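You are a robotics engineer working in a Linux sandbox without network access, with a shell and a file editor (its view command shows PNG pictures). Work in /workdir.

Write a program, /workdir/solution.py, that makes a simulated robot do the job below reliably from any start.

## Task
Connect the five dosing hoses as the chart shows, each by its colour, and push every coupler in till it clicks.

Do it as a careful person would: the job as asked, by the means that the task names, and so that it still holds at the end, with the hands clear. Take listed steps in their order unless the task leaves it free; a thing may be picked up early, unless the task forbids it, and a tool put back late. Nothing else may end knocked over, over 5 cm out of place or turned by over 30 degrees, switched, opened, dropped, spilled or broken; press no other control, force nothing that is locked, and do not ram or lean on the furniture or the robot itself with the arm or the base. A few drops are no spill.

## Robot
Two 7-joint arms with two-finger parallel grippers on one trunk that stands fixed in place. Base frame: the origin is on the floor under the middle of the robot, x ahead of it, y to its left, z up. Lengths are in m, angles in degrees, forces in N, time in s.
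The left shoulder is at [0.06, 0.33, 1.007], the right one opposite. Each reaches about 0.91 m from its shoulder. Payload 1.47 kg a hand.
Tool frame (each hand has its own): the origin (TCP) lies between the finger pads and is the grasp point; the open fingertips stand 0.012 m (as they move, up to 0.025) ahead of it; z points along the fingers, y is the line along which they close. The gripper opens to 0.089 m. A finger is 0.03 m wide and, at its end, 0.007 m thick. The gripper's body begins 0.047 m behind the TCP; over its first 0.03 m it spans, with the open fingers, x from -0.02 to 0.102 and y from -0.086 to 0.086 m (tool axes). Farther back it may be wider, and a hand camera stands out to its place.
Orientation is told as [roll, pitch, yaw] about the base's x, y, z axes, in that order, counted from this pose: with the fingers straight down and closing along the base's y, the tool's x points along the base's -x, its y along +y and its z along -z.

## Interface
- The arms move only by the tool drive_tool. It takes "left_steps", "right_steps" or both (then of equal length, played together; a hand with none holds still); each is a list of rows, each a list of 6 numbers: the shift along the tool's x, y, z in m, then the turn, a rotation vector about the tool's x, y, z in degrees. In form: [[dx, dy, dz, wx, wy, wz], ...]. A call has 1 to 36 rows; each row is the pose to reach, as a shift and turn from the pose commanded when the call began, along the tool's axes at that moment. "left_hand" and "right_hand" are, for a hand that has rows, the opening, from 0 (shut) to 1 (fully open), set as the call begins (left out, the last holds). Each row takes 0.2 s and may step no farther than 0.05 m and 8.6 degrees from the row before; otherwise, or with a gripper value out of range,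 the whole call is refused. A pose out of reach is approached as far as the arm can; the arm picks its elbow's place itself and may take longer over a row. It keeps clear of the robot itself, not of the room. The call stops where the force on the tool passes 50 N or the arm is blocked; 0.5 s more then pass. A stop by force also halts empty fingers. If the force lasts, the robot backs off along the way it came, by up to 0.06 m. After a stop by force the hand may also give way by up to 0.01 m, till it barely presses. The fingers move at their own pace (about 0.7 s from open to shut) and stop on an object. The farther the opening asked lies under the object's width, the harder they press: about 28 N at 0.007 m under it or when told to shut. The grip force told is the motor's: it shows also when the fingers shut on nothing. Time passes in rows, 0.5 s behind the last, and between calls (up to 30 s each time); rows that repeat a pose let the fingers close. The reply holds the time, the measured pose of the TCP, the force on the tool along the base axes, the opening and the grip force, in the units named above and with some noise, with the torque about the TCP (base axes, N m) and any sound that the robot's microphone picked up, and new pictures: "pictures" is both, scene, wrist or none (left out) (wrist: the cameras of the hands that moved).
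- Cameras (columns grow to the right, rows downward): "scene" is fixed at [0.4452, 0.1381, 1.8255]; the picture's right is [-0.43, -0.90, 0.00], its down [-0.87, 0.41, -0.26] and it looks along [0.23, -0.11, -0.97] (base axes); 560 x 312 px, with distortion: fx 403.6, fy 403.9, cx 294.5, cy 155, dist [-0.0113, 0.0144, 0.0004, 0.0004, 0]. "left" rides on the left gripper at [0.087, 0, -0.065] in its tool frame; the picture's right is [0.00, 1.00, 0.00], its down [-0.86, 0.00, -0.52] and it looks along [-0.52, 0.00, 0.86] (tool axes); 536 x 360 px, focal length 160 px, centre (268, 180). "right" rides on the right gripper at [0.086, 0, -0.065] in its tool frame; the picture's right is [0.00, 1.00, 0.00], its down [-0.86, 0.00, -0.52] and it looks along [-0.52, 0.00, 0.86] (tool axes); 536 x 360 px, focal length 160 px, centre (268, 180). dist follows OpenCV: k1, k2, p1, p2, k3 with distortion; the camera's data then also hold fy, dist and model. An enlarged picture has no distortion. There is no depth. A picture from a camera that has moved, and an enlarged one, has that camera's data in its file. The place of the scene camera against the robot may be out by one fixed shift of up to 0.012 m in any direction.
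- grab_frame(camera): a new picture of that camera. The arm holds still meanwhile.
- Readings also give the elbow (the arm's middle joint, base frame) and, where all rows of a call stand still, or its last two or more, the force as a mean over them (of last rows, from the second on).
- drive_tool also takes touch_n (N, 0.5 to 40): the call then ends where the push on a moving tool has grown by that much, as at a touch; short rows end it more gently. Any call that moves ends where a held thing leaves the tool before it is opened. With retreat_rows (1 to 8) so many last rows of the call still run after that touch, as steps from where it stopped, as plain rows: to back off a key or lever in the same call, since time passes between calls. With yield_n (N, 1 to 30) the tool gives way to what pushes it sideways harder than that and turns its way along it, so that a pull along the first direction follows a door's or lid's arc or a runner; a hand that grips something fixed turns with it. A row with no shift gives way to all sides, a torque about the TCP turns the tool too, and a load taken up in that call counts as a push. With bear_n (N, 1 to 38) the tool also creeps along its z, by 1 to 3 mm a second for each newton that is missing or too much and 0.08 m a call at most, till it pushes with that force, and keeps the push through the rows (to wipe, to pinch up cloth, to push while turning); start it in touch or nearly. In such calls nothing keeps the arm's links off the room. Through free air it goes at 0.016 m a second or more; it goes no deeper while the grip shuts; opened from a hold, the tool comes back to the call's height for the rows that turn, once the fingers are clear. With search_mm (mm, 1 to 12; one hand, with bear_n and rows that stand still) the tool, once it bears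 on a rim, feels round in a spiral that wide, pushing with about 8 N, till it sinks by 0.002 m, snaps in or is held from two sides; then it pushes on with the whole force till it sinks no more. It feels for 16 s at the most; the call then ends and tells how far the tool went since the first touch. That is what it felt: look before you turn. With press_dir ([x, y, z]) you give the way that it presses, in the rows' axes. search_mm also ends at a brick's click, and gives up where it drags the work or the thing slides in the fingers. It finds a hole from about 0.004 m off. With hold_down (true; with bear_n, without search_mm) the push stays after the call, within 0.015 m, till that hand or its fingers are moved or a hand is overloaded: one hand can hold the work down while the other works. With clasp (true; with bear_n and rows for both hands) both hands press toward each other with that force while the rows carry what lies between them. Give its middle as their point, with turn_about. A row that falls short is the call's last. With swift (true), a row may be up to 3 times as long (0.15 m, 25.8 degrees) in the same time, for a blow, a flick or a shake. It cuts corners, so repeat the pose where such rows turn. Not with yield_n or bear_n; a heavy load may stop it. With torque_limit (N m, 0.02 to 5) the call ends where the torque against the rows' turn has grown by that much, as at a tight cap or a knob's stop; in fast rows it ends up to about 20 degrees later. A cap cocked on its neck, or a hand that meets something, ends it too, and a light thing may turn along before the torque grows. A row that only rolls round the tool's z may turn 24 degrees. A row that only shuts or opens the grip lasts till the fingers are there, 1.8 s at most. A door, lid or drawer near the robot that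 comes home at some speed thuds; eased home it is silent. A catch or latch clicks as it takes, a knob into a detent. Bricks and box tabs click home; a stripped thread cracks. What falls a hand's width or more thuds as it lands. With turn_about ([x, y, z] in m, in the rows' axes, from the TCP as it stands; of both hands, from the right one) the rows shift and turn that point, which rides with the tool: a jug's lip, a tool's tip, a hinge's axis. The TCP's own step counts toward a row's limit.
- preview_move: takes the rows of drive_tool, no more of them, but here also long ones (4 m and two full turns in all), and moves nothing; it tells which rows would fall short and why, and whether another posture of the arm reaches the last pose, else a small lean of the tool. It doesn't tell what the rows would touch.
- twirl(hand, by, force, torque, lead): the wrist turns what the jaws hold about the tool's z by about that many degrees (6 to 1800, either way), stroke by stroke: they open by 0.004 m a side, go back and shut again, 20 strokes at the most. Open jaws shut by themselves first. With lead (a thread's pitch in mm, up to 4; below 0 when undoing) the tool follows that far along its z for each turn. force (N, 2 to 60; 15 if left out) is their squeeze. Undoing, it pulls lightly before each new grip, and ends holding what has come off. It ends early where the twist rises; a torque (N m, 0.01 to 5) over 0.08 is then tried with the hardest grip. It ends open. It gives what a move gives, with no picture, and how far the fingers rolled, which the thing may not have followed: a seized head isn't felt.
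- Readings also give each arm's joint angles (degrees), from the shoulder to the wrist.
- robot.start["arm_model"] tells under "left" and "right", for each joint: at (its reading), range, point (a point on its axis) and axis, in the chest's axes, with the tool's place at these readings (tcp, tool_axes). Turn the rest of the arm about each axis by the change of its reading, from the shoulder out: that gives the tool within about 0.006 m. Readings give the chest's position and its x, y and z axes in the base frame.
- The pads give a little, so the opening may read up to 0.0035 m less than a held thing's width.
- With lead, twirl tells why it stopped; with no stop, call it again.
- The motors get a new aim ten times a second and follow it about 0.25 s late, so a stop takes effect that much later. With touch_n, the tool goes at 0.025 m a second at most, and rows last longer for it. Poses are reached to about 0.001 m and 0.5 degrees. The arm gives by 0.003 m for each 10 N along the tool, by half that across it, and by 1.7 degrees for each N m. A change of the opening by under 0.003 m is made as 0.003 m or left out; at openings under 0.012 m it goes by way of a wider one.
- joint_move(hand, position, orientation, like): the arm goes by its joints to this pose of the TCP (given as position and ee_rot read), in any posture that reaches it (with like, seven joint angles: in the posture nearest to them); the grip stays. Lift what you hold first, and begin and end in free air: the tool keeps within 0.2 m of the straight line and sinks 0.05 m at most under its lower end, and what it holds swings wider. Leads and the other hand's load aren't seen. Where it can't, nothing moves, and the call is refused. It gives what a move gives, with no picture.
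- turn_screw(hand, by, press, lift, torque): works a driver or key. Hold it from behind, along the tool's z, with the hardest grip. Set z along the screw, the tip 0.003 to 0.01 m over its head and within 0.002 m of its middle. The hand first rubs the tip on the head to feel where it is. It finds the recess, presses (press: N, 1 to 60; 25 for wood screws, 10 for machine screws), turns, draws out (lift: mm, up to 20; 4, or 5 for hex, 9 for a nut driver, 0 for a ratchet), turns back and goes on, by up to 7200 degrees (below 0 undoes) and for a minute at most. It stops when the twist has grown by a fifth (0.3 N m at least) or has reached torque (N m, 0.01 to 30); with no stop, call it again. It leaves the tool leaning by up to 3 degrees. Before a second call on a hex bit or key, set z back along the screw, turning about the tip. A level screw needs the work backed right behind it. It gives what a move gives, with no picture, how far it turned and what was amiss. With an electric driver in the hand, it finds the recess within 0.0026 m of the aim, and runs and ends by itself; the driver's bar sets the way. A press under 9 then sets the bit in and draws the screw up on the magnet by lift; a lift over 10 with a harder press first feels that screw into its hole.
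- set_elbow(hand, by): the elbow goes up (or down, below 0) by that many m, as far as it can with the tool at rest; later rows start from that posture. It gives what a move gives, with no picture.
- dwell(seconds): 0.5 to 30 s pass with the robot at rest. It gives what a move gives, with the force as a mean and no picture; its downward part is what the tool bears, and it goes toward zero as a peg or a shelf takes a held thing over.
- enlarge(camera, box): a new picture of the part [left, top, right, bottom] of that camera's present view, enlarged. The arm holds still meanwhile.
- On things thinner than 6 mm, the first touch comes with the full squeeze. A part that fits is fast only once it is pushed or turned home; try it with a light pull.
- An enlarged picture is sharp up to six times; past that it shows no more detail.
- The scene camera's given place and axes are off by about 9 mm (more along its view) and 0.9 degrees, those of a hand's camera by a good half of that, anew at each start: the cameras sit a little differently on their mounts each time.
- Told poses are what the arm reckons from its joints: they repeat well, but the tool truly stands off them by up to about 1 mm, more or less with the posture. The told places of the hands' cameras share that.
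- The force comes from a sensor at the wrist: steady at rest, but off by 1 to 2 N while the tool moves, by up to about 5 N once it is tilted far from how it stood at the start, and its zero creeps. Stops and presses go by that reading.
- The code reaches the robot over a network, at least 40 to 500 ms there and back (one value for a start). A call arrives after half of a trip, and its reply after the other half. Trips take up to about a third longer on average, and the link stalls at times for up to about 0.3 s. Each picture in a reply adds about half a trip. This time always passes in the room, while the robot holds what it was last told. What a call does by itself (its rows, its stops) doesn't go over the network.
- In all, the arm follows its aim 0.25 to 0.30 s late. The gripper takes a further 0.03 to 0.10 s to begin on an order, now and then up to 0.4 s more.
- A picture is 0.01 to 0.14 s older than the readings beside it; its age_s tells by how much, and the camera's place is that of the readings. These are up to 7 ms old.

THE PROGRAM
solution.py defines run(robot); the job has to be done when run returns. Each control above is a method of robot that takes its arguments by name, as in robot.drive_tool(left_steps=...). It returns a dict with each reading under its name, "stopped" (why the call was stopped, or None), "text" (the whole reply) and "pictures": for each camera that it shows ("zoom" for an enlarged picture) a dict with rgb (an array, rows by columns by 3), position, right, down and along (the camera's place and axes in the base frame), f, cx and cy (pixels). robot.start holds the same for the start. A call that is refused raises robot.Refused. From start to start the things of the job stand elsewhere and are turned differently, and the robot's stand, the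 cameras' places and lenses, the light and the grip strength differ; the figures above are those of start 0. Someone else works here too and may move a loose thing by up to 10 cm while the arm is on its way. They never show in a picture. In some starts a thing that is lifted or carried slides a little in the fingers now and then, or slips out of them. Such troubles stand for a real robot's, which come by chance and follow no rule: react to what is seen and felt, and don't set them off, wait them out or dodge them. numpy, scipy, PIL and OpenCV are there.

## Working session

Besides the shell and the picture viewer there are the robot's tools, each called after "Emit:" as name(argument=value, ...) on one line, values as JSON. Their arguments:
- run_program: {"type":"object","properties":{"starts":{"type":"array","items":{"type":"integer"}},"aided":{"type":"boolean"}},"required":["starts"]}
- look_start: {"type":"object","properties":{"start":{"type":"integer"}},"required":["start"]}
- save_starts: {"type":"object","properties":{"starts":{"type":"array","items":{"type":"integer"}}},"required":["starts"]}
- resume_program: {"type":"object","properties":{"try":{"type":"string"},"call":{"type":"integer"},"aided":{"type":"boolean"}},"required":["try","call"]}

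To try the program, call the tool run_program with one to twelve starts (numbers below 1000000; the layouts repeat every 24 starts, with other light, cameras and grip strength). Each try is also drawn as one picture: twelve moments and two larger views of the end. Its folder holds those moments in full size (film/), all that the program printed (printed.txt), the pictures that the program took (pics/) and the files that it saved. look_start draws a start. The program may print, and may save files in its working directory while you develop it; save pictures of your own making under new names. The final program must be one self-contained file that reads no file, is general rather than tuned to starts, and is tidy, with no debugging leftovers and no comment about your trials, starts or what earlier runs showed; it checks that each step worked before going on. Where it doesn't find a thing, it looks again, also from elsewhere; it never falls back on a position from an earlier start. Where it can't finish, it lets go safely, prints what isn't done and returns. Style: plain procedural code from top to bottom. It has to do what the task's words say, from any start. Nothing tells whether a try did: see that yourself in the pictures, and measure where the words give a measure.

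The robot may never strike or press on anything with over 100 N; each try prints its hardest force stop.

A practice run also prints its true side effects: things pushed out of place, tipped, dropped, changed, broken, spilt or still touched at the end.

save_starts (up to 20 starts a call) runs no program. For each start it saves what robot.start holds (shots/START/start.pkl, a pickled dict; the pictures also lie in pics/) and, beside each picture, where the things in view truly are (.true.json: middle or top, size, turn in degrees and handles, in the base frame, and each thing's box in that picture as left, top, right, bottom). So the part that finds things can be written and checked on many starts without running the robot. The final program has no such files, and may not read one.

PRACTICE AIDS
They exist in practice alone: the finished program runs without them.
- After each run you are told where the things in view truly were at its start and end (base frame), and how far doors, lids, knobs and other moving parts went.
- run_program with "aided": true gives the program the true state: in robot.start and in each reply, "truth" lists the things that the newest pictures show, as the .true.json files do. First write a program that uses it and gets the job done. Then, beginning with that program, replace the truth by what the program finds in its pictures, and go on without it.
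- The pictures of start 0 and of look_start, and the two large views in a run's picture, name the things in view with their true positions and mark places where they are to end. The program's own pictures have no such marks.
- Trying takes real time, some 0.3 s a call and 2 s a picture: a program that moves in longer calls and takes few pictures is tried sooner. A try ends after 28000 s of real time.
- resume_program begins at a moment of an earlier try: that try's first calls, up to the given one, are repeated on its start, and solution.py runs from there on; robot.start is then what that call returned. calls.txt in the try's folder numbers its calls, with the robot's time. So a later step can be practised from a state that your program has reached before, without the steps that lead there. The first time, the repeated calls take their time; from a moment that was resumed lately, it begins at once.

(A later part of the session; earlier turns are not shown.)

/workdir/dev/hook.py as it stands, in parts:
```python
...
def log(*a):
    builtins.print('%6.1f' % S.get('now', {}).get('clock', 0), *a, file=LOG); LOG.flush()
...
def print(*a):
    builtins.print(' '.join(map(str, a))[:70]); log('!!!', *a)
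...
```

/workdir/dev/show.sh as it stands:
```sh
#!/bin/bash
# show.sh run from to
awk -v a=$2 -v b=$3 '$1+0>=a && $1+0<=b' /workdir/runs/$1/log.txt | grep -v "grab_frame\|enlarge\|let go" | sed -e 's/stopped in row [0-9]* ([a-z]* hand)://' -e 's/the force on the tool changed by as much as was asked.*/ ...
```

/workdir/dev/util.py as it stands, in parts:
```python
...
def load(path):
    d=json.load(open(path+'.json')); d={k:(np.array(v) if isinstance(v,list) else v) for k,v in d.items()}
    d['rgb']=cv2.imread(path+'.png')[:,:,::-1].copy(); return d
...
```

Emit:
run_program(starts=[4,6,7,9,14,18,8,39,44,10,27,47], aided=true)

```text
start 4: the program ran to its end; ended at 775 s after 458 calls; force stops 0; side effects: none; picture: runs/022_start4/film.png
truly, at the start (base frame, m): blue dosing hose middle [0.607, -0.003, 0.744]; blue coupler middle [0.595, 0.26, 0.748], turned -27.0 degrees; blue coupler middle [0.618, -0.266, 0.748], turned -25.0 degrees; green dosing hose middle [0.665, -0.309, 0.744]; green coupler middle [0.655, -0.162, 0.748], turned -23.0 degrees; green coupler middle [0.675, -0.457, 0.748], turned -8.0 degrees; red dosing hose middle [0.585, -0.258, 0.744]; red coupler middle [0.586, -0.045, 0.748], turned 3.0 degrees; red coupler middle [0.584, -0.471, 0.748], turned -1.0 degrees; yellow dosing hose middle [0.644, 0.157, 0.744]; yellow coupler middle [0.653, 0.39, 0.748], turned 11.0 degrees; yellow coupler middle [0.634, -0.075, 0.748], turned 27.0 degrees; purple dosing hose middle [0.574, 0.226, 0.744]; purple coupler middle [0.572, 0.399, 0.748], turned -16.0 degrees; purple coupler middle [0.576, 0.053, 0.748], turned -15.0 degrees; rinse aid jerrycan middle [0.757, 0.209, 0.823], turned -97.0 degrees
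truly, at the end (base frame, m): blue dosing hose middle [0.733, 0.046, 0.98]; blue coupler middle [0.716, 0.214, 0.909], turned -5.0 degrees; blue coupler middle [0.726, -0.084, 0.823], turned 165.0 degrees; green dosing hose middle [0.734, -0.416, 0.891]; green coupler middle [0.73, -0.378, 0.798], turned 22.0 degrees; green coupler middle [0.73, -0.465, 0.823], turned -162.0 degrees; red dosing hose middle [0.734, -0.141, 0.899]; red coupler middle [0.726, 0.004, 0.823], turned -15.0 degrees; red coupler middle [0.73, -0.272, 0.798], turned 121.0 degrees; yellow dosing hose middle [0.747, 0.203, 0.964]; yellow coupler middle [0.75, 0.353, 0.909], turned 30.0 degrees; yellow coupler middle [0.726, 0.076, 0.823], turned -165.0 degrees; purple dosing hose middle [0.732, -0.246, 0.895]; purple coupler middle [0.726, -0.156, 0.823], turned 43.0 degrees; purple coupler middle [0.73, -0.325, 0.798], turned 180.0 degrees
truly, parts that move: cutlery polisher stop button slides from 0 (shut) to 4 (open) mm: -0 at the start, -0 to -0 on the way, -0 at the end
blue hose: the coupler did not come up with the fingers
All five hoses are connected.

start 6: the program ran to its end; ended at 552 s after 378 calls; force stops 0; side effects: none; picture: runs/022_start6/film.png
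truly, at the start (base frame, m): blue dosing hose middle [0.6, 0.049, 0.744]; blue coupler middle [0.599, 0.312, 0.748], turned -29.0 degrees; blue coupler middle [0.6, -0.214, 0.748], turned -27.0 degrees; green dosing hose middle [0.662, -0.295, 0.744]; green coupler middle [0.664, -0.147, 0.748], turned -28.0 degrees; green coupler middle [0.658, -0.443, 0.748], turned -13.0 degrees; red dosing hose middle [0.572, -0.2, 0.744]; red coupler middle [0.561, 0.012, 0.748], turned 6.0 degrees; red coupler middle [0.584, -0.413, 0.748], turned 3.0 degrees; yellow dosing hose middle [0.646, 0.23, 0.744]; yellow coupler middle [0.635, 0.463, 0.748], turned 16.0 degrees; yellow coupler middle [0.658, -0.003, 0.748], turned 32.0 degrees; purple dosing hose middle [0.571, 0.276, 0.744]; purple coupler middle [0.584, 0.448, 0.748], turned -21.0 degrees; purple coupler middle [0.559, 0.103, 0.748], turned -20.0 degrees; rinse aid jerrycan middle [0.743, 0.246, 0.823], turned -84.0 degrees
truly, at the end (base frame, m): blue dosing hose middle [0.728, 0.081, 0.983]; blue coupler middle [0.702, 0.241, 0.909], turned -13.0 degrees; blue coupler middle [0.726, -0.034, 0.823], turned 149.0 degrees; green dosing hose middle [0.734, -0.366, 0.891]; green coupler middle [0.73, -0.328, 0.798], turned 30.0 degrees; green coupler middle [0.73, -0.416, 0.823], turned -166.0 degrees; red dosing hose middle [0.733, -0.091, 0.899]; red coupler middle [0.726, 0.053, 0.823], turned -15.0 degrees; red coupler middle [0.73, -0.222, 0.798], turned 121.0 degrees; yellow dosing hose middle [0.727, 0.245, 0.966]; yellow coupler middle [0.72, 0.397, 0.909], turned -16.0 degrees; yellow coupler middle [0.726, 0.126, 0.823], turned 167.0 degrees; purple dosing hose middle [0.732, -0.196, 0.896]; purple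 coupler middle [0.726, -0.106, 0.823], turned 45.0 degrees; purple coupler middle [0.73, -0.275, 0.798], turned 176.0 degrees; cutlery polisher stop button middle [0.564, 0.62, 0.77], slid to -0.0 (shut 0.0, open 0.004)
truly, parts that move: cutlery polisher stop button slides from 0 (shut) to 4 (open) mm: -0 at the start, -0 to -0 on the way, -0 at the end
All five hoses are connected.

start 7: the program ran to its end; ended at 594 s after 372 calls; force stops 0; side effects: none; picture: runs/022_start7/film.png
truly, at the start (base frame, m): blue dosing hose middle [0.615, 0.029, 0.744]; blue coupler middle [0.604, 0.292, 0.748], turned -27.0 degrees; blue coupler middle [0.624, -0.233, 0.748], turned -25.0 degrees; green dosing hose middle [0.664, -0.241, 0.744]; green coupler middle [0.656, -0.093, 0.748], turned -24.0 degrees; green coupler middle [0.671, -0.389, 0.748], turned -9.0 degrees; red dosing hose middle [0.571, -0.148, 0.744]; red coupler middle [0.566, 0.065, 0.748], turned 5.0 degrees; red coupler middle [0.575, -0.361, 0.748], turned 1.0 degrees; yellow dosing hose middle [0.643, 0.217, 0.744]; yellow coupler middle [0.628, 0.449, 0.748], turned 17.0 degrees; yellow coupler middle [0.658, -0.016, 0.748], turned 33.0 degrees; purple dosing hose middle [0.562, 0.334, 0.744]; purple coupler middle [0.56, 0.507, 0.748], turned -16.0 degrees; purple coupler middle [0.564, 0.161, 0.748], turned -15.0 degrees; rinse aid jerrycan middle [0.734, 0.32, 0.823], turned -91.0 degrees
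truly, at the end (base frame, m): blue dosing hose middle [0.719, 0.148, 0.978]; blue coupler middle [0.692, 0.321, 0.909], turned -25.0 degrees; blue coupler middle [0.726, 0.016, 0.823], turned 130.0 degrees; green dosing hose middle [0.734, -0.315, 0.891]; green coupler middle [0.73, -0.278, 0.799], turned 34.0 degrees; green coupler middle [0.73, -0.365, 0.823], turned -153.0 degrees; red dosing hose middle [0.731, -0.042, 0.899]; red coupler middle [0.726, 0.103, 0.823], turned -21.0 degrees; red coupler middle [0.73, -0.172, 0.798], turned 122.0 degrees; yellow dosing hose middle [0.75, 0.296, 0.965]; yellow coupler middle [0.768, 0.45, 0.909], turned -4.0 degrees; yellow coupler middle [0.726, 0.176, 0.823], turned 150.0 degrees; purple dosing hose middle [0.732, -0.146, 0.896]; purple coupler middle [0.726, -0.056, 0.823], turned 25.0 degrees; purple coupler middle [0.73, -0.225, 0.799], turned -146.0 degrees; cutlery polisher stop button middle [0.564, 0.67, 0.77], slid to -0.0 (shut 0.0, open 0.004)
truly, parts that move: cutlery polisher stop button slides from 0 (shut) to 4 (open) mm: -0 at the start, -0 to -0 on the way, -0 at the end
All five hoses are connected.

start 9: the program ran to its end; ended at 629 s after 364 calls; force stops 0; side effects: none; picture: runs/022_start9/film.png
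truly, at the start (base frame, m): blue dosing hose middle [0.618, 0.107, 0.744]; blue coupler middle [0.614, 0.37, 0.748], turned 1.0 degrees; blue coupler middle [0.62, -0.156, 0.748], turned -25.0 degrees; green dosing hose middle [0.662, -0.19, 0.744]; green coupler middle [0.659, -0.042, 0.748], turned -26.0 degrees; green coupler middle [0.663, -0.338, 0.748], turned -11.0 degrees; red dosing hose middle [0.599, -0.093, 0.744]; red coupler middle [0.574, 0.119, 0.748], turned 10.0 degrees; red coupler middle [0.624, -0.304, 0.748], turned 7.0 degrees; yellow dosing hose middle [0.629, 0.309, 0.744]; yellow coupler middle [0.629, 0.542, 0.748], turned 7.0 degrees; yellow coupler middle [0.631, 0.076, 0.748], turned 26.0 degrees; purple dosing hose middle [0.574, 0.392, 0.744]; purple coupler middle [0.583, 0.564, 0.748], turned -20.0 degrees; purple coupler middle [0.565, 0.219, 0.748], turned -19.0 degrees
truly, at the end (base frame, m): blue dosing hose middle [0.734, 0.196, 0.98]; blue coupler middle [0.733, 0.365, 0.909], turned -1.0 degrees; blue coupler middle [0.727, 0.066, 0.823], turned 109.0 degrees; green dosing hose middle [0.735, -0.266, 0.891]; green coupler middle [0.73, -0.228, 0.798], turned 32.0 degrees; green coupler middle [0.73, -0.315, 0.823], turned -169.0 degrees; red dosing hose middle [0.731, 0.009, 0.899]; red coupler middle [0.726, 0.154, 0.823], turned -25.0 degrees; red coupler middle [0.73, -0.122, 0.798], turned 136.0 degrees; yellow dosing hose middle [0.733, 0.349, 0.964]; yellow coupler middle [0.721, 0.505, 0.909], turned -17.0 degrees; yellow coupler middle [0.726, 0.226, 0.823], turned 160.0 degrees; purple dosing hose middle [0.731, -0.096, 0.896]; purple coupler middle [0.726, -0.006, 0.823], turned 50.0 degrees; purple coupler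 middle [0.73, -0.175, 0.798], turned -169.0 degrees; cutlery polisher stop button middle [0.564, 0.72, 0.77], slid to -0.0 (shut 0.0, open 0.004)
truly, parts that move: cutlery polisher stop button slides from 0 (shut) to 4 (open) mm: -0 at the start, -0 to -0 on the way, -0 at the end
All five hoses are connected.

start 14: the program ran to its end; ended at 642 s after 392 calls; force stops 0; side effects: none; picture: runs/022_start14/film.png
truly, at the start (base frame, m): blue dosing hose middle [0.619, -0.158, 0.744]; blue coupler middle [0.619, 0.105, 0.748], turned -30.0 degrees; blue coupler middle [0.618, -0.421, 0.748], turned -27.0 degrees; green dosing hose middle [0.648, -0.372, 0.744]; green coupler middle [0.662, -0.225, 0.748], turned -33.0 degrees; green coupler middle [0.634, -0.52, 0.748], turned -18.0 degrees; red dosing hose middle [0.576, -0.301, 0.744]; red coupler middle [0.571, -0.088, 0.748], turned 5.0 degrees; red coupler middle [0.582, -0.514, 0.748], turned 1.0 degrees; yellow dosing hose middle [0.645, 0.104, 0.744]; yellow coupler middle [0.652, 0.337, 0.748], turned 12.0 degrees; yellow coupler middle [0.639, -0.129, 0.748], turned 28.0 degrees; purple dosing hose middle [0.586, 0.17, 0.744]; purple coupler middle [0.593, 0.343, 0.748], turned -19.0 degrees; purple coupler middle [0.578, -0.003, 0.748], turned -18.0 degrees; rinse aid jerrycan middle [0.756, 0.169, 0.823], turned -91.0 degrees
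truly, at the end (base frame, m): blue dosing hose middle [0.727, -0.001, 0.979]; blue coupler middle [0.714, 0.17, 0.909], turned -22.0 degrees; blue coupler middle [0.727, -0.134, 0.823], turned 158.0 degrees; green dosing hose middle [0.735, -0.466, 0.891]; green coupler middle [0.73, -0.428, 0.798], turned 28.0 degrees; green coupler middle [0.73, -0.515, 0.823], turned 170.0 degrees; red dosing hose middle [0.729, -0.19, 0.899]; red coupler middle [0.726, -0.046, 0.823], turned 14.0 degrees; red coupler middle [0.73, -0.322, 0.798], turned 86.0 degrees; yellow dosing hose middle [0.74, 0.142, 0.967]; yellow coupler middle [0.74, 0.293, 0.909], turned -22.0 degrees; yellow coupler middle [0.727, 0.026, 0.823], turned 177.0 degrees; purple dosing hose middle [0.735, -0.297, 0.895]; purple coupler middle [0.726, -0.206, 0.823], turned 39.0 degrees; purple coupler middle [0.73, -0.375, 0.798], turned -179.0 degrees; cutlery polisher lid middle [0.754, 0.658, 0.889], turned to -0.0 degrees (shut 0.0, open 97.0)
truly, parts that move: cutlery polisher stop button slides from 0 (shut) to 4 (open) mm: -0 at the start, -0 to -0 on the way, -0 at the end; cutlery polisher lid turns from 0 (shut) to 97 (open) degrees: -0 at the start, -0 to -0 on the way, -0 at the end
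blue hose: the left arm met something: stopped (left hand): the held t
All five hoses are connected.

start 18: the program ran to its end; ended at 1087 s after 570 calls; force stops 0; side effects: none; picture: runs/022_start18/film.png
truly, at the start (base frame, m): blue dosing hose middle [0.617, 0.032, 0.744]; blue coupler middle [0.619, 0.295, 0.748], turned -30.0 degrees; blue coupler middle [0.613, -0.231, 0.748], turned -28.0 degrees; green dosing hose middle [0.653, -0.211, 0.744]; green coupler middle [0.644, -0.063, 0.748], turned -24.0 degrees; green coupler middle [0.66, -0.358, 0.748], turned -9.0 degrees; red dosing hose middle [0.568, -0.181, 0.744]; red coupler middle [0.578, 0.032, 0.748], turned 1.0 degrees; red coupler middle [0.559, -0.394, 0.748], turned -3.0 degrees; yellow dosing hose middle [0.651, 0.24, 0.744]; yellow coupler middle [0.644, 0.473, 0.748], turned 15.0 degrees; yellow coupler middle [0.658, 0.007, 0.748], turned 31.0 degrees; purple dosing hose middle [0.567, 0.299, 0.744]; purple coupler middle [0.568, 0.472, 0.748], turned -17.0 degrees; purple coupler middle [0.567, 0.126, 0.748], turned -16.0 degrees
truly, at the end (base frame, m): blue dosing hose middle [0.721, 0.127, 0.985]; blue coupler middle [0.703, 0.287, 0.911], turned -34.0 degrees; blue coupler middle [0.726, 0.016, 0.823], turned 129.0 degrees; green dosing hose middle [0.734, -0.314, 0.891]; green coupler middle [0.73, -0.278, 0.798], turned 32.0 degrees; green coupler middle [0.73, -0.365, 0.823], turned -154.0 degrees; red dosing hose middle [0.73, -0.041, 0.9]; red coupler middle [0.726, 0.103, 0.823], turned -44.0 degrees; red coupler middle [0.73, -0.172, 0.798], turned 161.0 degrees; yellow dosing hose middle [0.73, 0.293, 0.967]; yellow coupler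 middle [0.725, 0.443, 0.909], turned 4.0 degrees; yellow coupler middle [0.726, 0.176, 0.823], turned 129.0 degrees; purple dosing hose middle [0.73, -0.146, 0.896]; purple coupler middle [0.726, -0.056, 0.823], turned 44.0 degrees; purple coupler middle [0.73, -0.225, 0.798], turned -145.0 degrees
truly, parts that move: cutlery polisher stop button slides from 0 (shut) to 4 (open) mm: -0 at the start, -0 to -0 on the way, -0 at the end
green hose: the green coupler has slid in the fingers
red hose: the red coupler has slid in the fingers
red hose: the coupler did not come up with the fingers
All five hoses are connected.

start 8: the program ran to its end; ended at 638 s after 427 calls; force stops 0; side effects: none; picture: runs/022_start8/film.png
truly, at the start (base frame, m): blue dosing hose middle [0.61, -0.13, 0.744]; blue coupler middle [0.599, 0.133, 0.748], turned -27.0 degrees; blue coupler middle [0.62, -0.392, 0.748], turned -25.0 degrees; green dosing hose middle [0.631, -0.389, 0.744]; green coupler middle [0.639, -0.241, 0.748], turned -31.0 degrees; green coupler middle [0.621, -0.537, 0.748], turned -16.0 degrees; red dosing hose middle [0.574, -0.307, 0.744]; red coupler middle [0.566, -0.094, 0.748], turned 5.0 degrees; red coupler middle [0.582, -0.519, 0.748], turned 2.0 degrees; yellow dosing hose middle [0.641, 0.098, 0.744]; yellow coupler middle [0.635, 0.331, 0.748], turned 15.0 degrees; yellow coupler middle [0.649, -0.135, 0.748], turned 29.0 degrees; purple dosing hose middle [0.582, 0.159, 0.744]; purple coupler middle [0.589, 0.332, 0.748], turned -19.0 degrees; purple coupler middle [0.577, -0.013, 0.748], turned -18.0 degrees
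truly, at the end (base frame, m): blue dosing hose middle [0.726, -0.007, 0.98]; blue coupler middle [0.713, 0.163, 0.909], turned -16.0 degrees; blue coupler middle [0.726, -0.134, 0.823], turned 145.0 degrees; green dosing hose middle [0.735, -0.466, 0.891]; green coupler middle [0.73, -0.428, 0.798], turned 29.0 degrees; green coupler middle [0.73, -0.515, 0.823], turned 172.0 degrees; red dosing hose middle [0.728, -0.19, 0.899]; red coupler middle [0.726, -0.046, 0.823], turned 14.0 degrees; red coupler middle [0.73, -0.322, 0.798], turned 102.0 degrees; yellow dosing hose middle [0.726, 0.143, 0.967]; yellow coupler middle [0.714, 0.293, 0.909], turned -1.0 degrees; yellow coupler middle [0.726, 0.026, 0.823], turned 174.0 degrees; purple dosing hose middle [0.735, -0.296, 0.895]; purple coupler middle [0.726, -0.206, 0.823], turned 41.0 degrees; purple coupler middle [0.73, -0.375, 0.798], turned -180.0 degrees; cutlery polisher stop button middle [0.564, 0.52, 0.77], slid to -0.0 (shut 0.0, open 0.004)
truly, parts that move: cutlery polisher stop button slides from 0 (shut) to 4 (open) mm: -0 at the start, -0 to -0 on the way, -0 at the end
blue hose: the fingers met something beside the blue coupler
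All five hoses are connected.

start 39: the program ran to its end; ended at 704 s after 480 calls; force stops 0; side effects: none; picture: runs/022_start39/film.png
truly, at the start (base frame, m): blue dosing hose middle [0.613, -0.104, 0.744]; blue coupler middle [0.617, 0.16, 0.748], turned -30.0 degrees; blue coupler middle [0.608, -0.366, 0.748], turned -28.0 degrees; green dosing hose middle [0.661, -0.396, 0.744]; green coupler middle [0.645, -0.249, 0.748], turned -21.0 degrees; green coupler middle [0.676, -0.543, 0.748], turned -6.0 degrees; red dosing hose middle [0.589, -0.318, 0.744]; red coupler middle [0.588, -0.105, 0.748], turned 3.0 degrees; red coupler middle [0.59, -0.531, 0.748], turned 0.0 degrees; yellow dosing hose middle [0.644, 0.108, 0.744]; yellow coupler middle [0.642, 0.341, 0.748], turned 14.0 degrees; yellow coupler middle [0.646, -0.125, 0.748], turned 30.0 degrees; purple dosing hose middle [0.582, 0.185, 0.744]; purple coupler middle [0.601, 0.357, 0.748], turned -23.0 degrees; purple coupler middle [0.563, 0.013, 0.748], turned -22.0 degrees
truly, at the end (base frame, m): blue dosing hose middle [0.729, -0.012, 0.981]; blue coupler middle [0.709, 0.153, 0.909], turned -17.0 degrees; blue coupler middle [0.726, -0.134, 0.823], turned 146.0 degrees; green dosing hose middle [0.735, -0.466, 0.891]; green coupler middle [0.73, -0.428, 0.798], turned 28.0 degrees; green coupler middle [0.73, -0.515, 0.823], turned 171.0 degrees; red dosing hose middle [0.731, -0.19, 0.898]; red coupler middle [0.726, -0.046, 0.823], turned 12.0 degrees; red coupler middle [0.73, -0.322, 0.798], turned 91.0 degrees; yellow dosing hose middle [0.727, 0.147, 0.965]; yellow coupler middle [0.719, 0.301, 0.909], turned -10.0 degrees; yellow coupler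 middle [0.726, 0.026, 0.823], turned 163.0 degrees; purple dosing hose middle [0.727, -0.285, 0.896]; purple coupler middle [0.726, -0.206, 0.823], turned 100.0 degrees; purple coupler middle [0.73, -0.376, 0.799], turned -172.0 degrees; cutlery polisher stop button middle [0.564, 0.52, 0.77], slid to -0.0 (shut 0.0, open 0.004)
truly, parts that move: cutlery polisher stop button slides from 0 (shut) to 4 (open) mm: -0 at the start, -0 to -0 on the way, -0 at the end
blue hose: the fingers met something beside the blue coupler
purple hose: the purple coupler is not between the fingers
All five hoses are connected.

start 44: the program ran to its end; ended at 622 s after 412 calls; force stops 0; side effects: none; picture: runs/022_start44/film.png
truly, at the start (base frame, m): blue dosing hose middle [0.669, -0.003, 0.744]; blue coupler middle [0.667, 0.26, 0.748], turned -29.0 degrees; blue coupler middle [0.671, -0.266, 0.748], turned -27.0 degrees; green dosing hose middle [0.662, -0.305, 0.744]; green coupler middle [0.647, -0.157, 0.748], turned -22.0 degrees; green coupler middle [0.676, -0.452, 0.748], turned -7.0 degrees; red dosing hose middle [0.584, -0.262, 0.744]; red coupler middle [0.579, -0.049, 0.748], turned 5.0 degrees; red coupler middle [0.589, -0.475, 0.748], turned 1.0 degrees; yellow dosing hose middle [0.64, 0.154, 0.744]; yellow coupler middle [0.645, 0.386, 0.748], turned 12.0 degrees; yellow coupler middle [0.635, -0.08, 0.748], turned 28.0 degrees; purple dosing hose middle [0.559, 0.236, 0.744]; purple coupler middle [0.556, 0.409, 0.748], turned -16.0 degrees; purple coupler middle [0.562, 0.063, 0.748], turned -15.0 degrees
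truly, at the end (base frame, m): blue dosing hose middle [0.743, 0.051, 0.977]; blue coupler middle [0.74, 0.224, 0.909], turned -5.0 degrees; blue coupler middle [0.726, -0.084, 0.823], turned 89.0 degrees; green dosing hose middle [0.735, -0.416, 0.891]; green coupler middle [0.73, -0.378, 0.798], turned 27.0 degrees; green coupler middle [0.73, -0.466, 0.824], turned 179.0 degrees; red dosing hose middle [0.732, -0.142, 0.899]; red coupler middle [0.726, 0.003, 0.823], turned -20.0 degrees; red coupler middle [0.73, -0.272, 0.798], turned 126.0 degrees; yellow dosing hose middle [0.745, 0.196, 0.965]; yellow coupler middle [0.766, 0.348, 0.909], turned 0.0 degrees; yellow coupler middle [0.727, 0.076, 0.823], turned 133.0 degrees; purple dosing hose middle [0.732, -0.247, 0.896]; purple coupler middle [0.726, -0.156, 0.823], turned 38.0 degrees; purple coupler middle [0.73, -0.325, 0.798], turned -174.0 degrees; cutlery polisher stop button middle [0.564, 0.57, 0.77], slid to -0.0 (shut 0.0, open 0.004)
truly, parts that move: cutlery polisher stop button slides from 0 (shut) to 4 (open) mm: -0 at the start, -0 to -0 on the way, -0 at the end
blue hose: the right arm met something: stopped (right hand): the held
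All five hoses are connected.

start 10: the program ran to its end; ended at 585 s after 409 calls; force stops 0; side effects: none; picture: runs/022_start10/film.png
truly, at the start (base frame, m): blue dosing hose middle [0.604, 0.009, 0.744]; blue coupler middle [0.608, 0.273, 0.748], turned -81.0 degrees; blue coupler middle [0.599, -0.253, 0.748], turned -23.0 degrees; green dosing hose middle [0.647, -0.255, 0.744]; green coupler middle [0.657, -0.108, 0.748], turned -31.0 degrees; green coupler middle [0.636, -0.403, 0.748], turned -16.0 degrees; red dosing hose middle [0.578, -0.21, 0.744]; red coupler middle [0.578, 0.003, 0.748], turned -7.0 degrees; red coupler middle [0.578, -0.423, 0.748], turned -11.0 degrees; yellow dosing hose middle [0.659, 0.197, 0.744]; yellow coupler middle [0.676, 0.43, 0.748], turned 9.0 degrees; yellow coupler middle [0.642, -0.035, 0.748], turned 23.0 degrees; purple dosing hose middle [0.594, 0.247, 0.744]; purple coupler middle [0.61, 0.419, 0.748], turned -23.0 degrees; purple coupler middle [0.578, 0.075, 0.748], turned -22.0 degrees; rinse aid jerrycan middle [0.778, 0.253, 0.823], turned -85.0 degrees
truly, at the end (base frame, m): blue dosing hose middle [0.74, 0.086, 0.983]; blue coupler middle [0.736, 0.249, 0.909], turned -6.0 degrees; blue coupler middle [0.727, -0.034, 0.823], turned 169.0 degrees; green dosing hose middle [0.735, -0.366, 0.891]; green coupler middle [0.73, -0.328, 0.798], turned 31.0 degrees; green coupler middle [0.73, -0.416, 0.823], turned 175.0 degrees; red dosing hose middle [0.731, -0.092, 0.899]; red coupler middle [0.726, 0.054, 0.823], turned -16.0 degrees; red coupler middle [0.73, -0.222, 0.798], turned 115.0 degrees; yellow dosing hose middle [0.756, 0.244, 0.964]; yellow coupler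 middle [0.745, 0.391, 0.909], turned 4.0 degrees; yellow coupler middle [0.726, 0.126, 0.823], turned -166.0 degrees; purple dosing hose middle [0.734, -0.196, 0.895]; purple coupler middle [0.726, -0.106, 0.823], turned 47.0 degrees; purple coupler middle [0.73, -0.275, 0.798], turned 176.0 degrees; cutlery polisher stop button middle [0.564, 0.62, 0.77], slid to -0.0 (shut 0.0, open 0.004)
truly, parts that move: cutlery polisher stop button slides from 0 (shut) to 4 (open) mm: -0 at the start, -0 to -0 on the way, -0 at the end
All five hoses are connected.

start 27: the program ran to its end; ended at 684 s after 414 calls; force stops 0; side effects: none; picture: runs/022_start27/film.png
truly, at the start (base frame, m): blue dosing hose middle [0.646, 0.041, 0.744]; blue coupler middle [0.61, 0.301, 0.748], turned 11.0 degrees; blue coupler middle [0.68, -0.219, 0.748], turned 161.0 degrees; green dosing hose middle [0.664, -0.189, 0.744]; green coupler middle [0.653, -0.042, 0.748], turned 52.0 degrees; green coupler middle [0.675, -0.337, 0.748], turned 31.0 degrees; red dosing hose middle [0.572, -0.107, 0.744]; red coupler middle [0.584, 0.106, 0.748], turned 1.0 degrees; red coupler middle [0.562, -0.32, 0.748], turned -2.0 degrees; yellow dosing hose middle [0.635, 0.274, 0.744]; yellow coupler middle [0.615, 0.505, 0.748], turned 24.0 degrees; yellow coupler middle [0.671, 0.043, 0.748], turned 59.0 degrees; purple dosing hose middle [0.565, 0.362, 0.744]; purple coupler middle [0.563, 0.535, 0.748], turned -16.0 degrees; purple coupler middle [0.568, 0.189, 0.748], turned -15.0 degrees
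truly, at the end (base frame, m): blue dosing hose middle [0.748, 0.192, 0.979]; blue coupler middle [0.75, 0.363, 0.909], turned -26.0 degrees; blue coupler middle [0.727, 0.066, 0.823], turned 128.0 degrees; green dosing hose middle [0.734, -0.266, 0.891]; green coupler middle [0.73, -0.228, 0.798], turned 11.0 degrees; green coupler middle [0.73, -0.316, 0.823], turned -152.0 degrees; red dosing hose middle [0.733, 0.009, 0.899]; red coupler middle [0.726, 0.154, 0.823], turned -10.0 degrees; red coupler middle [0.73, -0.122, 0.798], turned 107.0 degrees; yellow dosing hose middle [0.732, 0.345, 0.965]; yellow coupler middle [0.723, 0.498, 0.909], turned 9.0 degrees; yellow coupler middle [0.727, 0.226, 0.823], turned 144.0 degrees; purple dosing hose middle [0.73, -0.096, 0.895]; purple coupler middle [0.726, -0.006, 0.823], turned 53.0 degrees; purple coupler middle [0.73, -0.175, 0.798], turned 161.0 degrees; cutlery polisher stop button middle [0.564, 0.72, 0.77], slid to -0.0 (shut 0.0, open 0.004)
truly, parts that move: cutlery polisher stop button slides from 0 (shut) to 4 (open) mm: -0 at the start, -0 to -0 on the way, -0 at the end
All five hoses are connected.

start 47: the program ran to its end; ended at 657 s after 384 calls; force stops 0; side effects: none; picture: runs/022_start47/film.png
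truly, at the start (base frame, m): blue dosing hose middle [0.672, -0.019, 0.744]; blue coupler middle [0.662, 0.244, 0.748], turned -28.0 degrees; blue coupler middle [0.68, -0.282, 0.748], turned -25.0 degrees; green dosing hose middle [0.662, -0.298, 0.744]; green coupler middle [0.645, -0.151, 0.748], turned -21.0 degrees; green coupler middle [0.677, -0.445, 0.748], turned -6.0 degrees; red dosing hose middle [0.57, -0.252, 0.744]; red coupler middle [0.564, -0.039, 0.748], turned 5.0 degrees; red coupler middle [0.575, -0.465, 0.748], turned 1.0 degrees; yellow dosing hose middle [0.631, 0.18, 0.744]; yellow coupler middle [0.615, 0.413, 0.748], turned 17.0 degrees; yellow coupler middle [0.648, -0.052, 0.748], turned 33.0 degrees; purple dosing hose middle [0.564, 0.221, 0.744]; purple coupler middle [0.567, 0.394, 0.748], turned -18.0 degrees; purple coupler middle [0.56, 0.048, 0.748], turned -17.0 degrees; detergent jerrycan middle [0.755, 0.35, 0.823], turned -97.0 degrees
truly, at the end (base frame, m): blue dosing hose middle [0.755, 0.032, 0.983]; blue coupler middle [0.766, 0.194, 0.909], turned -11.0 degrees; blue coupler middle [0.727, -0.084, 0.823], turned 131.0 degrees; green dosing hose middle [0.736, -0.417, 0.891]; green coupler middle [0.73, -0.378, 0.798], turned 24.0 degrees; green coupler middle [0.73, -0.466, 0.823], turned 172.0 degrees; red dosing hose middle [0.733, -0.142, 0.899]; red coupler middle [0.726, 0.003, 0.823], turned -50.0 degrees; red coupler middle [0.73, -0.272, 0.798], turned 155.0 degrees; yellow dosing hose middle [0.727, 0.2, 0.964]; yellow coupler middle [0.714, 0.355, 0.909], turned -8.0 degrees; yellow coupler middle [0.727, 0.076, 0.823], turned 164.0 degrees; purple dosing hose middle [0.732, -0.247, 0.895]; purple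 coupler middle [0.726, -0.156, 0.823], turned 41.0 degrees; purple coupler middle [0.73, -0.325, 0.798], turned -178.0 degrees; cutlery polisher stop button middle [0.564, 0.57, 0.77], slid to -0.0 (shut 0.0, open 0.004)
truly, parts that move: cutlery polisher stop button slides from 0 (shut) to 4 (open) mm: -0 at the start, -0 to -0 on the way, -0 at the end
All five hoses are connected.
```

```bash
cd /workdir; grep -n "socket 1 " runs/022_start18/log.txt | cut -c1-60; t=$(grep "socket 1 " runs/022_start18/log.txt | tail -1 | awk '{print $1}'); dev/show.sh 022_start18 $t $(echo "$t+48"|bc) | cut -c1-170 | head -34; cat > dev/t58.py <<'E'
exec(open('dev/lib.py').read())
run=sys.argv[1]
D=pickle.load(open(f'runs/{run}/data.pkl','rb'))
last=None
for d in D:
    T=[t['centre'] for t in d['truth'] or [] if t['name']==sys.argv[2]+' coupler' and t['centre'][2]>0.9 and t.get('tilt',0)<5]
    if T and T!=last: print(d['clock'],T,end='; '); last=T
E
python3 dev/t58.py 022_start18 blue
```

```text
377: 500.9   socket 1 [0.7018 0.2867 0.8965] [-0.4 -0.2 -0.5
542.0 [[0.703, 0.287, 0.911]]; bash: bc: command not found
```

```bash
cd /workdir && dev/show.sh 022_start18 500 531 | cut -c1-170 | head -30; cat > dev/t59.py <<'E'
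import re,glob,pickle,numpy as np
# every finished insertion: estimated depth after the last push, pushes, and the true height at the end
rows=[]
for f in sorted(glob.glob('runs/017*/log.txt')+glob.glob('runs/02[12]*/log.txt')):
    D=pickle.load(open(f.replace('log.txt','data.pkl'),'rb'))
    L=open(f).read().split('\n')
    for i,l in enumerate(L):
        m=re.search(r' socket (\d) \[(.*?)\]',l)
        if m: idx=int(m.group(1)); sock=np.array(m.group(2).split(),float)
        m=re.search(r' push (25|32) (\w+) \[(.*?)\]',l)
        if m: dep=-float(m.group(3).split()[2]); force=m.group(1)
        if ' holds ' in l and 'True' in l:
            t=float(l.split()[0]); z=None
            for d in D:
                if d['clock']>t:
                    for q in d['truth'] or []:
                        if q['name'].endswith('coupler') and np.linalg.norm(np.array(q['centre'])-sock-[0,0,0.013])<0.006: z=q['centre'][2]
                    if z: break
            if z: rows.append((round((z-[0.909,0.909,0.823,0.823,0.823,0.823,0.798,0.798,0.798,0.823][idx])*1000),idx,dep,force,f[5:16],t))
import collections
print(collections.Counter(r[0] for r in rows)); print([r for r in rows if r[0]>0])
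print(np.percentile([r[2] for r in rows if r[0]==0],[0,5,25,50,75,95,100]))
E
python3 dev/t59.py
```

```text
 500.9 socket 1 [0.7018 0.2867 0.8965] [-0.4 -0.2 -0.5]
 500.9 held [-0.0107 0.0001 0.0235] lean 2.6 moved [-0.5 0.1 -0.4] short 0.0086 edges 32 match 0.82 err [ 0.7 -0.3 -1. ] tilt 12/12
 500.9 #267 drive l [0.6728, 0.2892, 0.9441] [ -2 39 6 131 -2 -76 -2] F [0.5, -0.4, 0.2] gap 0.0173 
 505.0 #268 drive l {'touch_n': 2.5} [0.6805, 0.289, 0.9326] [ -2 42 6 128 -3 -77 -3] F [-0.5, 0.3, 0.5] gap 0.0173 
 507.9 nose [ 1.7 0.1 -2.5] tilt 0.2
 507.9 #269 drive l {'touch_n': 7} [0.6808, 0.2892, 0.9272] [ -2 43 6 128 -3 -77 -3] F [1.8, 0.1, -2.8] gap 0.0168 TOUCH
 510.1 push 7 False [ 1.8 0.2 -8. ] [0.04, 0.03, 0.01]
 510.1 hole [ 1.8 0.2 -8. ]
 510.1 #270 drive l {'touch_n': 25} [0.6816, 0.2892, 0.922] [ -2 46 6 125 -3 -82 -3] F [-2.5, 1.3, -0.8] gap 0.0163 TOUCH
 514.9 push 25 False [ 4.7 0.4 -11.9] [0.07, -0.07, -0.07]
 514.9 #271 drive l {'left_hand': 0.25} [0.6824, 0.2892, 0.922] [ -2 47 6 125 -3 -81 -3] F [0.3, 0.4, 0.5] gap 0.0221 
 516.4 #272 drive l [0.6825, 0.2893, 0.9244] [ -2 46 6 125 -3 -81 -3] F [0.0, 0.2, 0.4] gap 0.0221 
 517.8 #273 drive l {'left_hand': 0.0} [0.6825, 0.2892, 0.9244] [ -2 46 6 125 -3 -81 -3] F [0.3, 0.0, 0.6] gap 0.0163 
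 519.5 #274 drive l {'touch_n': 32} [0.6839, 0.2888, 0.9111] [ -2 52 5 121 -4 -86 -3] F [-3.0, 0.4, 2.7] gap 0.0161 TOUCH
 525.6 push 32 True [ 9.1 -0.1 -21.3] [0.06, -0.03, -0.04]
 525.6 #275 drive l {'touch_n': 4.0} [0.6841, 0.2888, 0.9139] [ -2 51 6 122 -3 -85 -3] F [-0.9, 0.3, 0.1] gap 0.0161 TOUCH
 528.1 holds 0.2 True
 528.1 #276 drive l {'left_hand': 0.34} [0.6843, 0.2887, 0.9117] [ -2 51 6 121 -4 -85 -3] F [0.5, 0.6, 0.2] gap 0.03 
 529.7 #277 drive l [0.6447, 0.2922, 0.9144] [ -2 48 5 130 -4 -91 -3] F [0.4, 0.2, 0.2] gap 0.03 
Counter({0: 247, 1: 6, 2: 4, 3: 1})
[(2, 8, 21.6, '32', '017_start1/', 145.6), (2, 5, 20.8, '32', '017_start1/', 522.4), (1, 4, 17.3, '32', '017_start17', 426.3), (1, 7, 14.1, '32', '017_start17', 487.3), (3, 1, 16.5, '32', '017_start3/', 273.6), (2, 1, 17.3, '32', '017_start8/', 435.0), (1, 7, 12.1, '25', '021_start17', 533.8), (2, 1, 21.3, '32', '022_start18', 528.1), (1, 9, 16.1, '32', '022_start44', 94.9), (1, 8, 22.1, '32', '022_start7/', 149.0), (1, 7, 18.6, '32', '022_start7/', 505.5)]
[ 9.9  12.3  14.   14.8  15.5  16.77 21.  ]
```

```bash
cd /workdir; ls; ls src dev; wc -l src/*; cat dev/mk.sh
```

```text
dev
pics
runs
shots
solution.py
src
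start0
v
dev:
aid.py
base.py
cal0.pkl
cal15.pkl
cal23.pkl
cal9.pkl
e1.py
e2.py
e3.py
e4.py
e5.py
e6.py
e7.py
e8.py
edge.py
exp1.py
fake.py
free.pkl
freefit.pkl
held.pkl
hook.py
kin.py
kin2.py
lib.py
mk.sh
mont.py
res.py
res_body.py
show.sh
src_017
src_021
src_old
sub.py
t1.py
t10.py
t11.py
t12.py
t13.py
t14.py
t15.py
t16.py
t17.py
t2.py
t20.py
t21.py
t22.py
t23.py
t24.py
t25.py
t26.py
t27.py
t28.py
t29.py
t3.py
t30.py
t31.py
t32.py
t4.py
t40.py
t41.py
t42.py
t43.py
t44.py
t45.py
t46.py
t47.py
t48.py
t5.py
t50.py
t51.py
t52.py
t53.py
t54.py
t55.py
t56.py
t57.py
t58.py
t59.py
t6.py
t7.py
t8.py
t9.py
util.py
x1.py
x2.py
x3.py
y1.py

src:
a_head.py
b_move.py
c_see.py
d_task.py
e_act.py
f_run.py
  145 src/a_head.py
  168 src/b_move.py
  411 src/c_see.py
  180 src/d_task.py
  325 src/e_act.py
  144 src/f_run.py
 1373 total
#!/bin/bash
cd /workdir; cat src/a_head.py src/b_move.py src/c_see.py src/d_task.py src/e_act.py src/f_run.py "$@" > solution.py; python3 -c "import ast;ast.parse(open('solution.py').read())"
```

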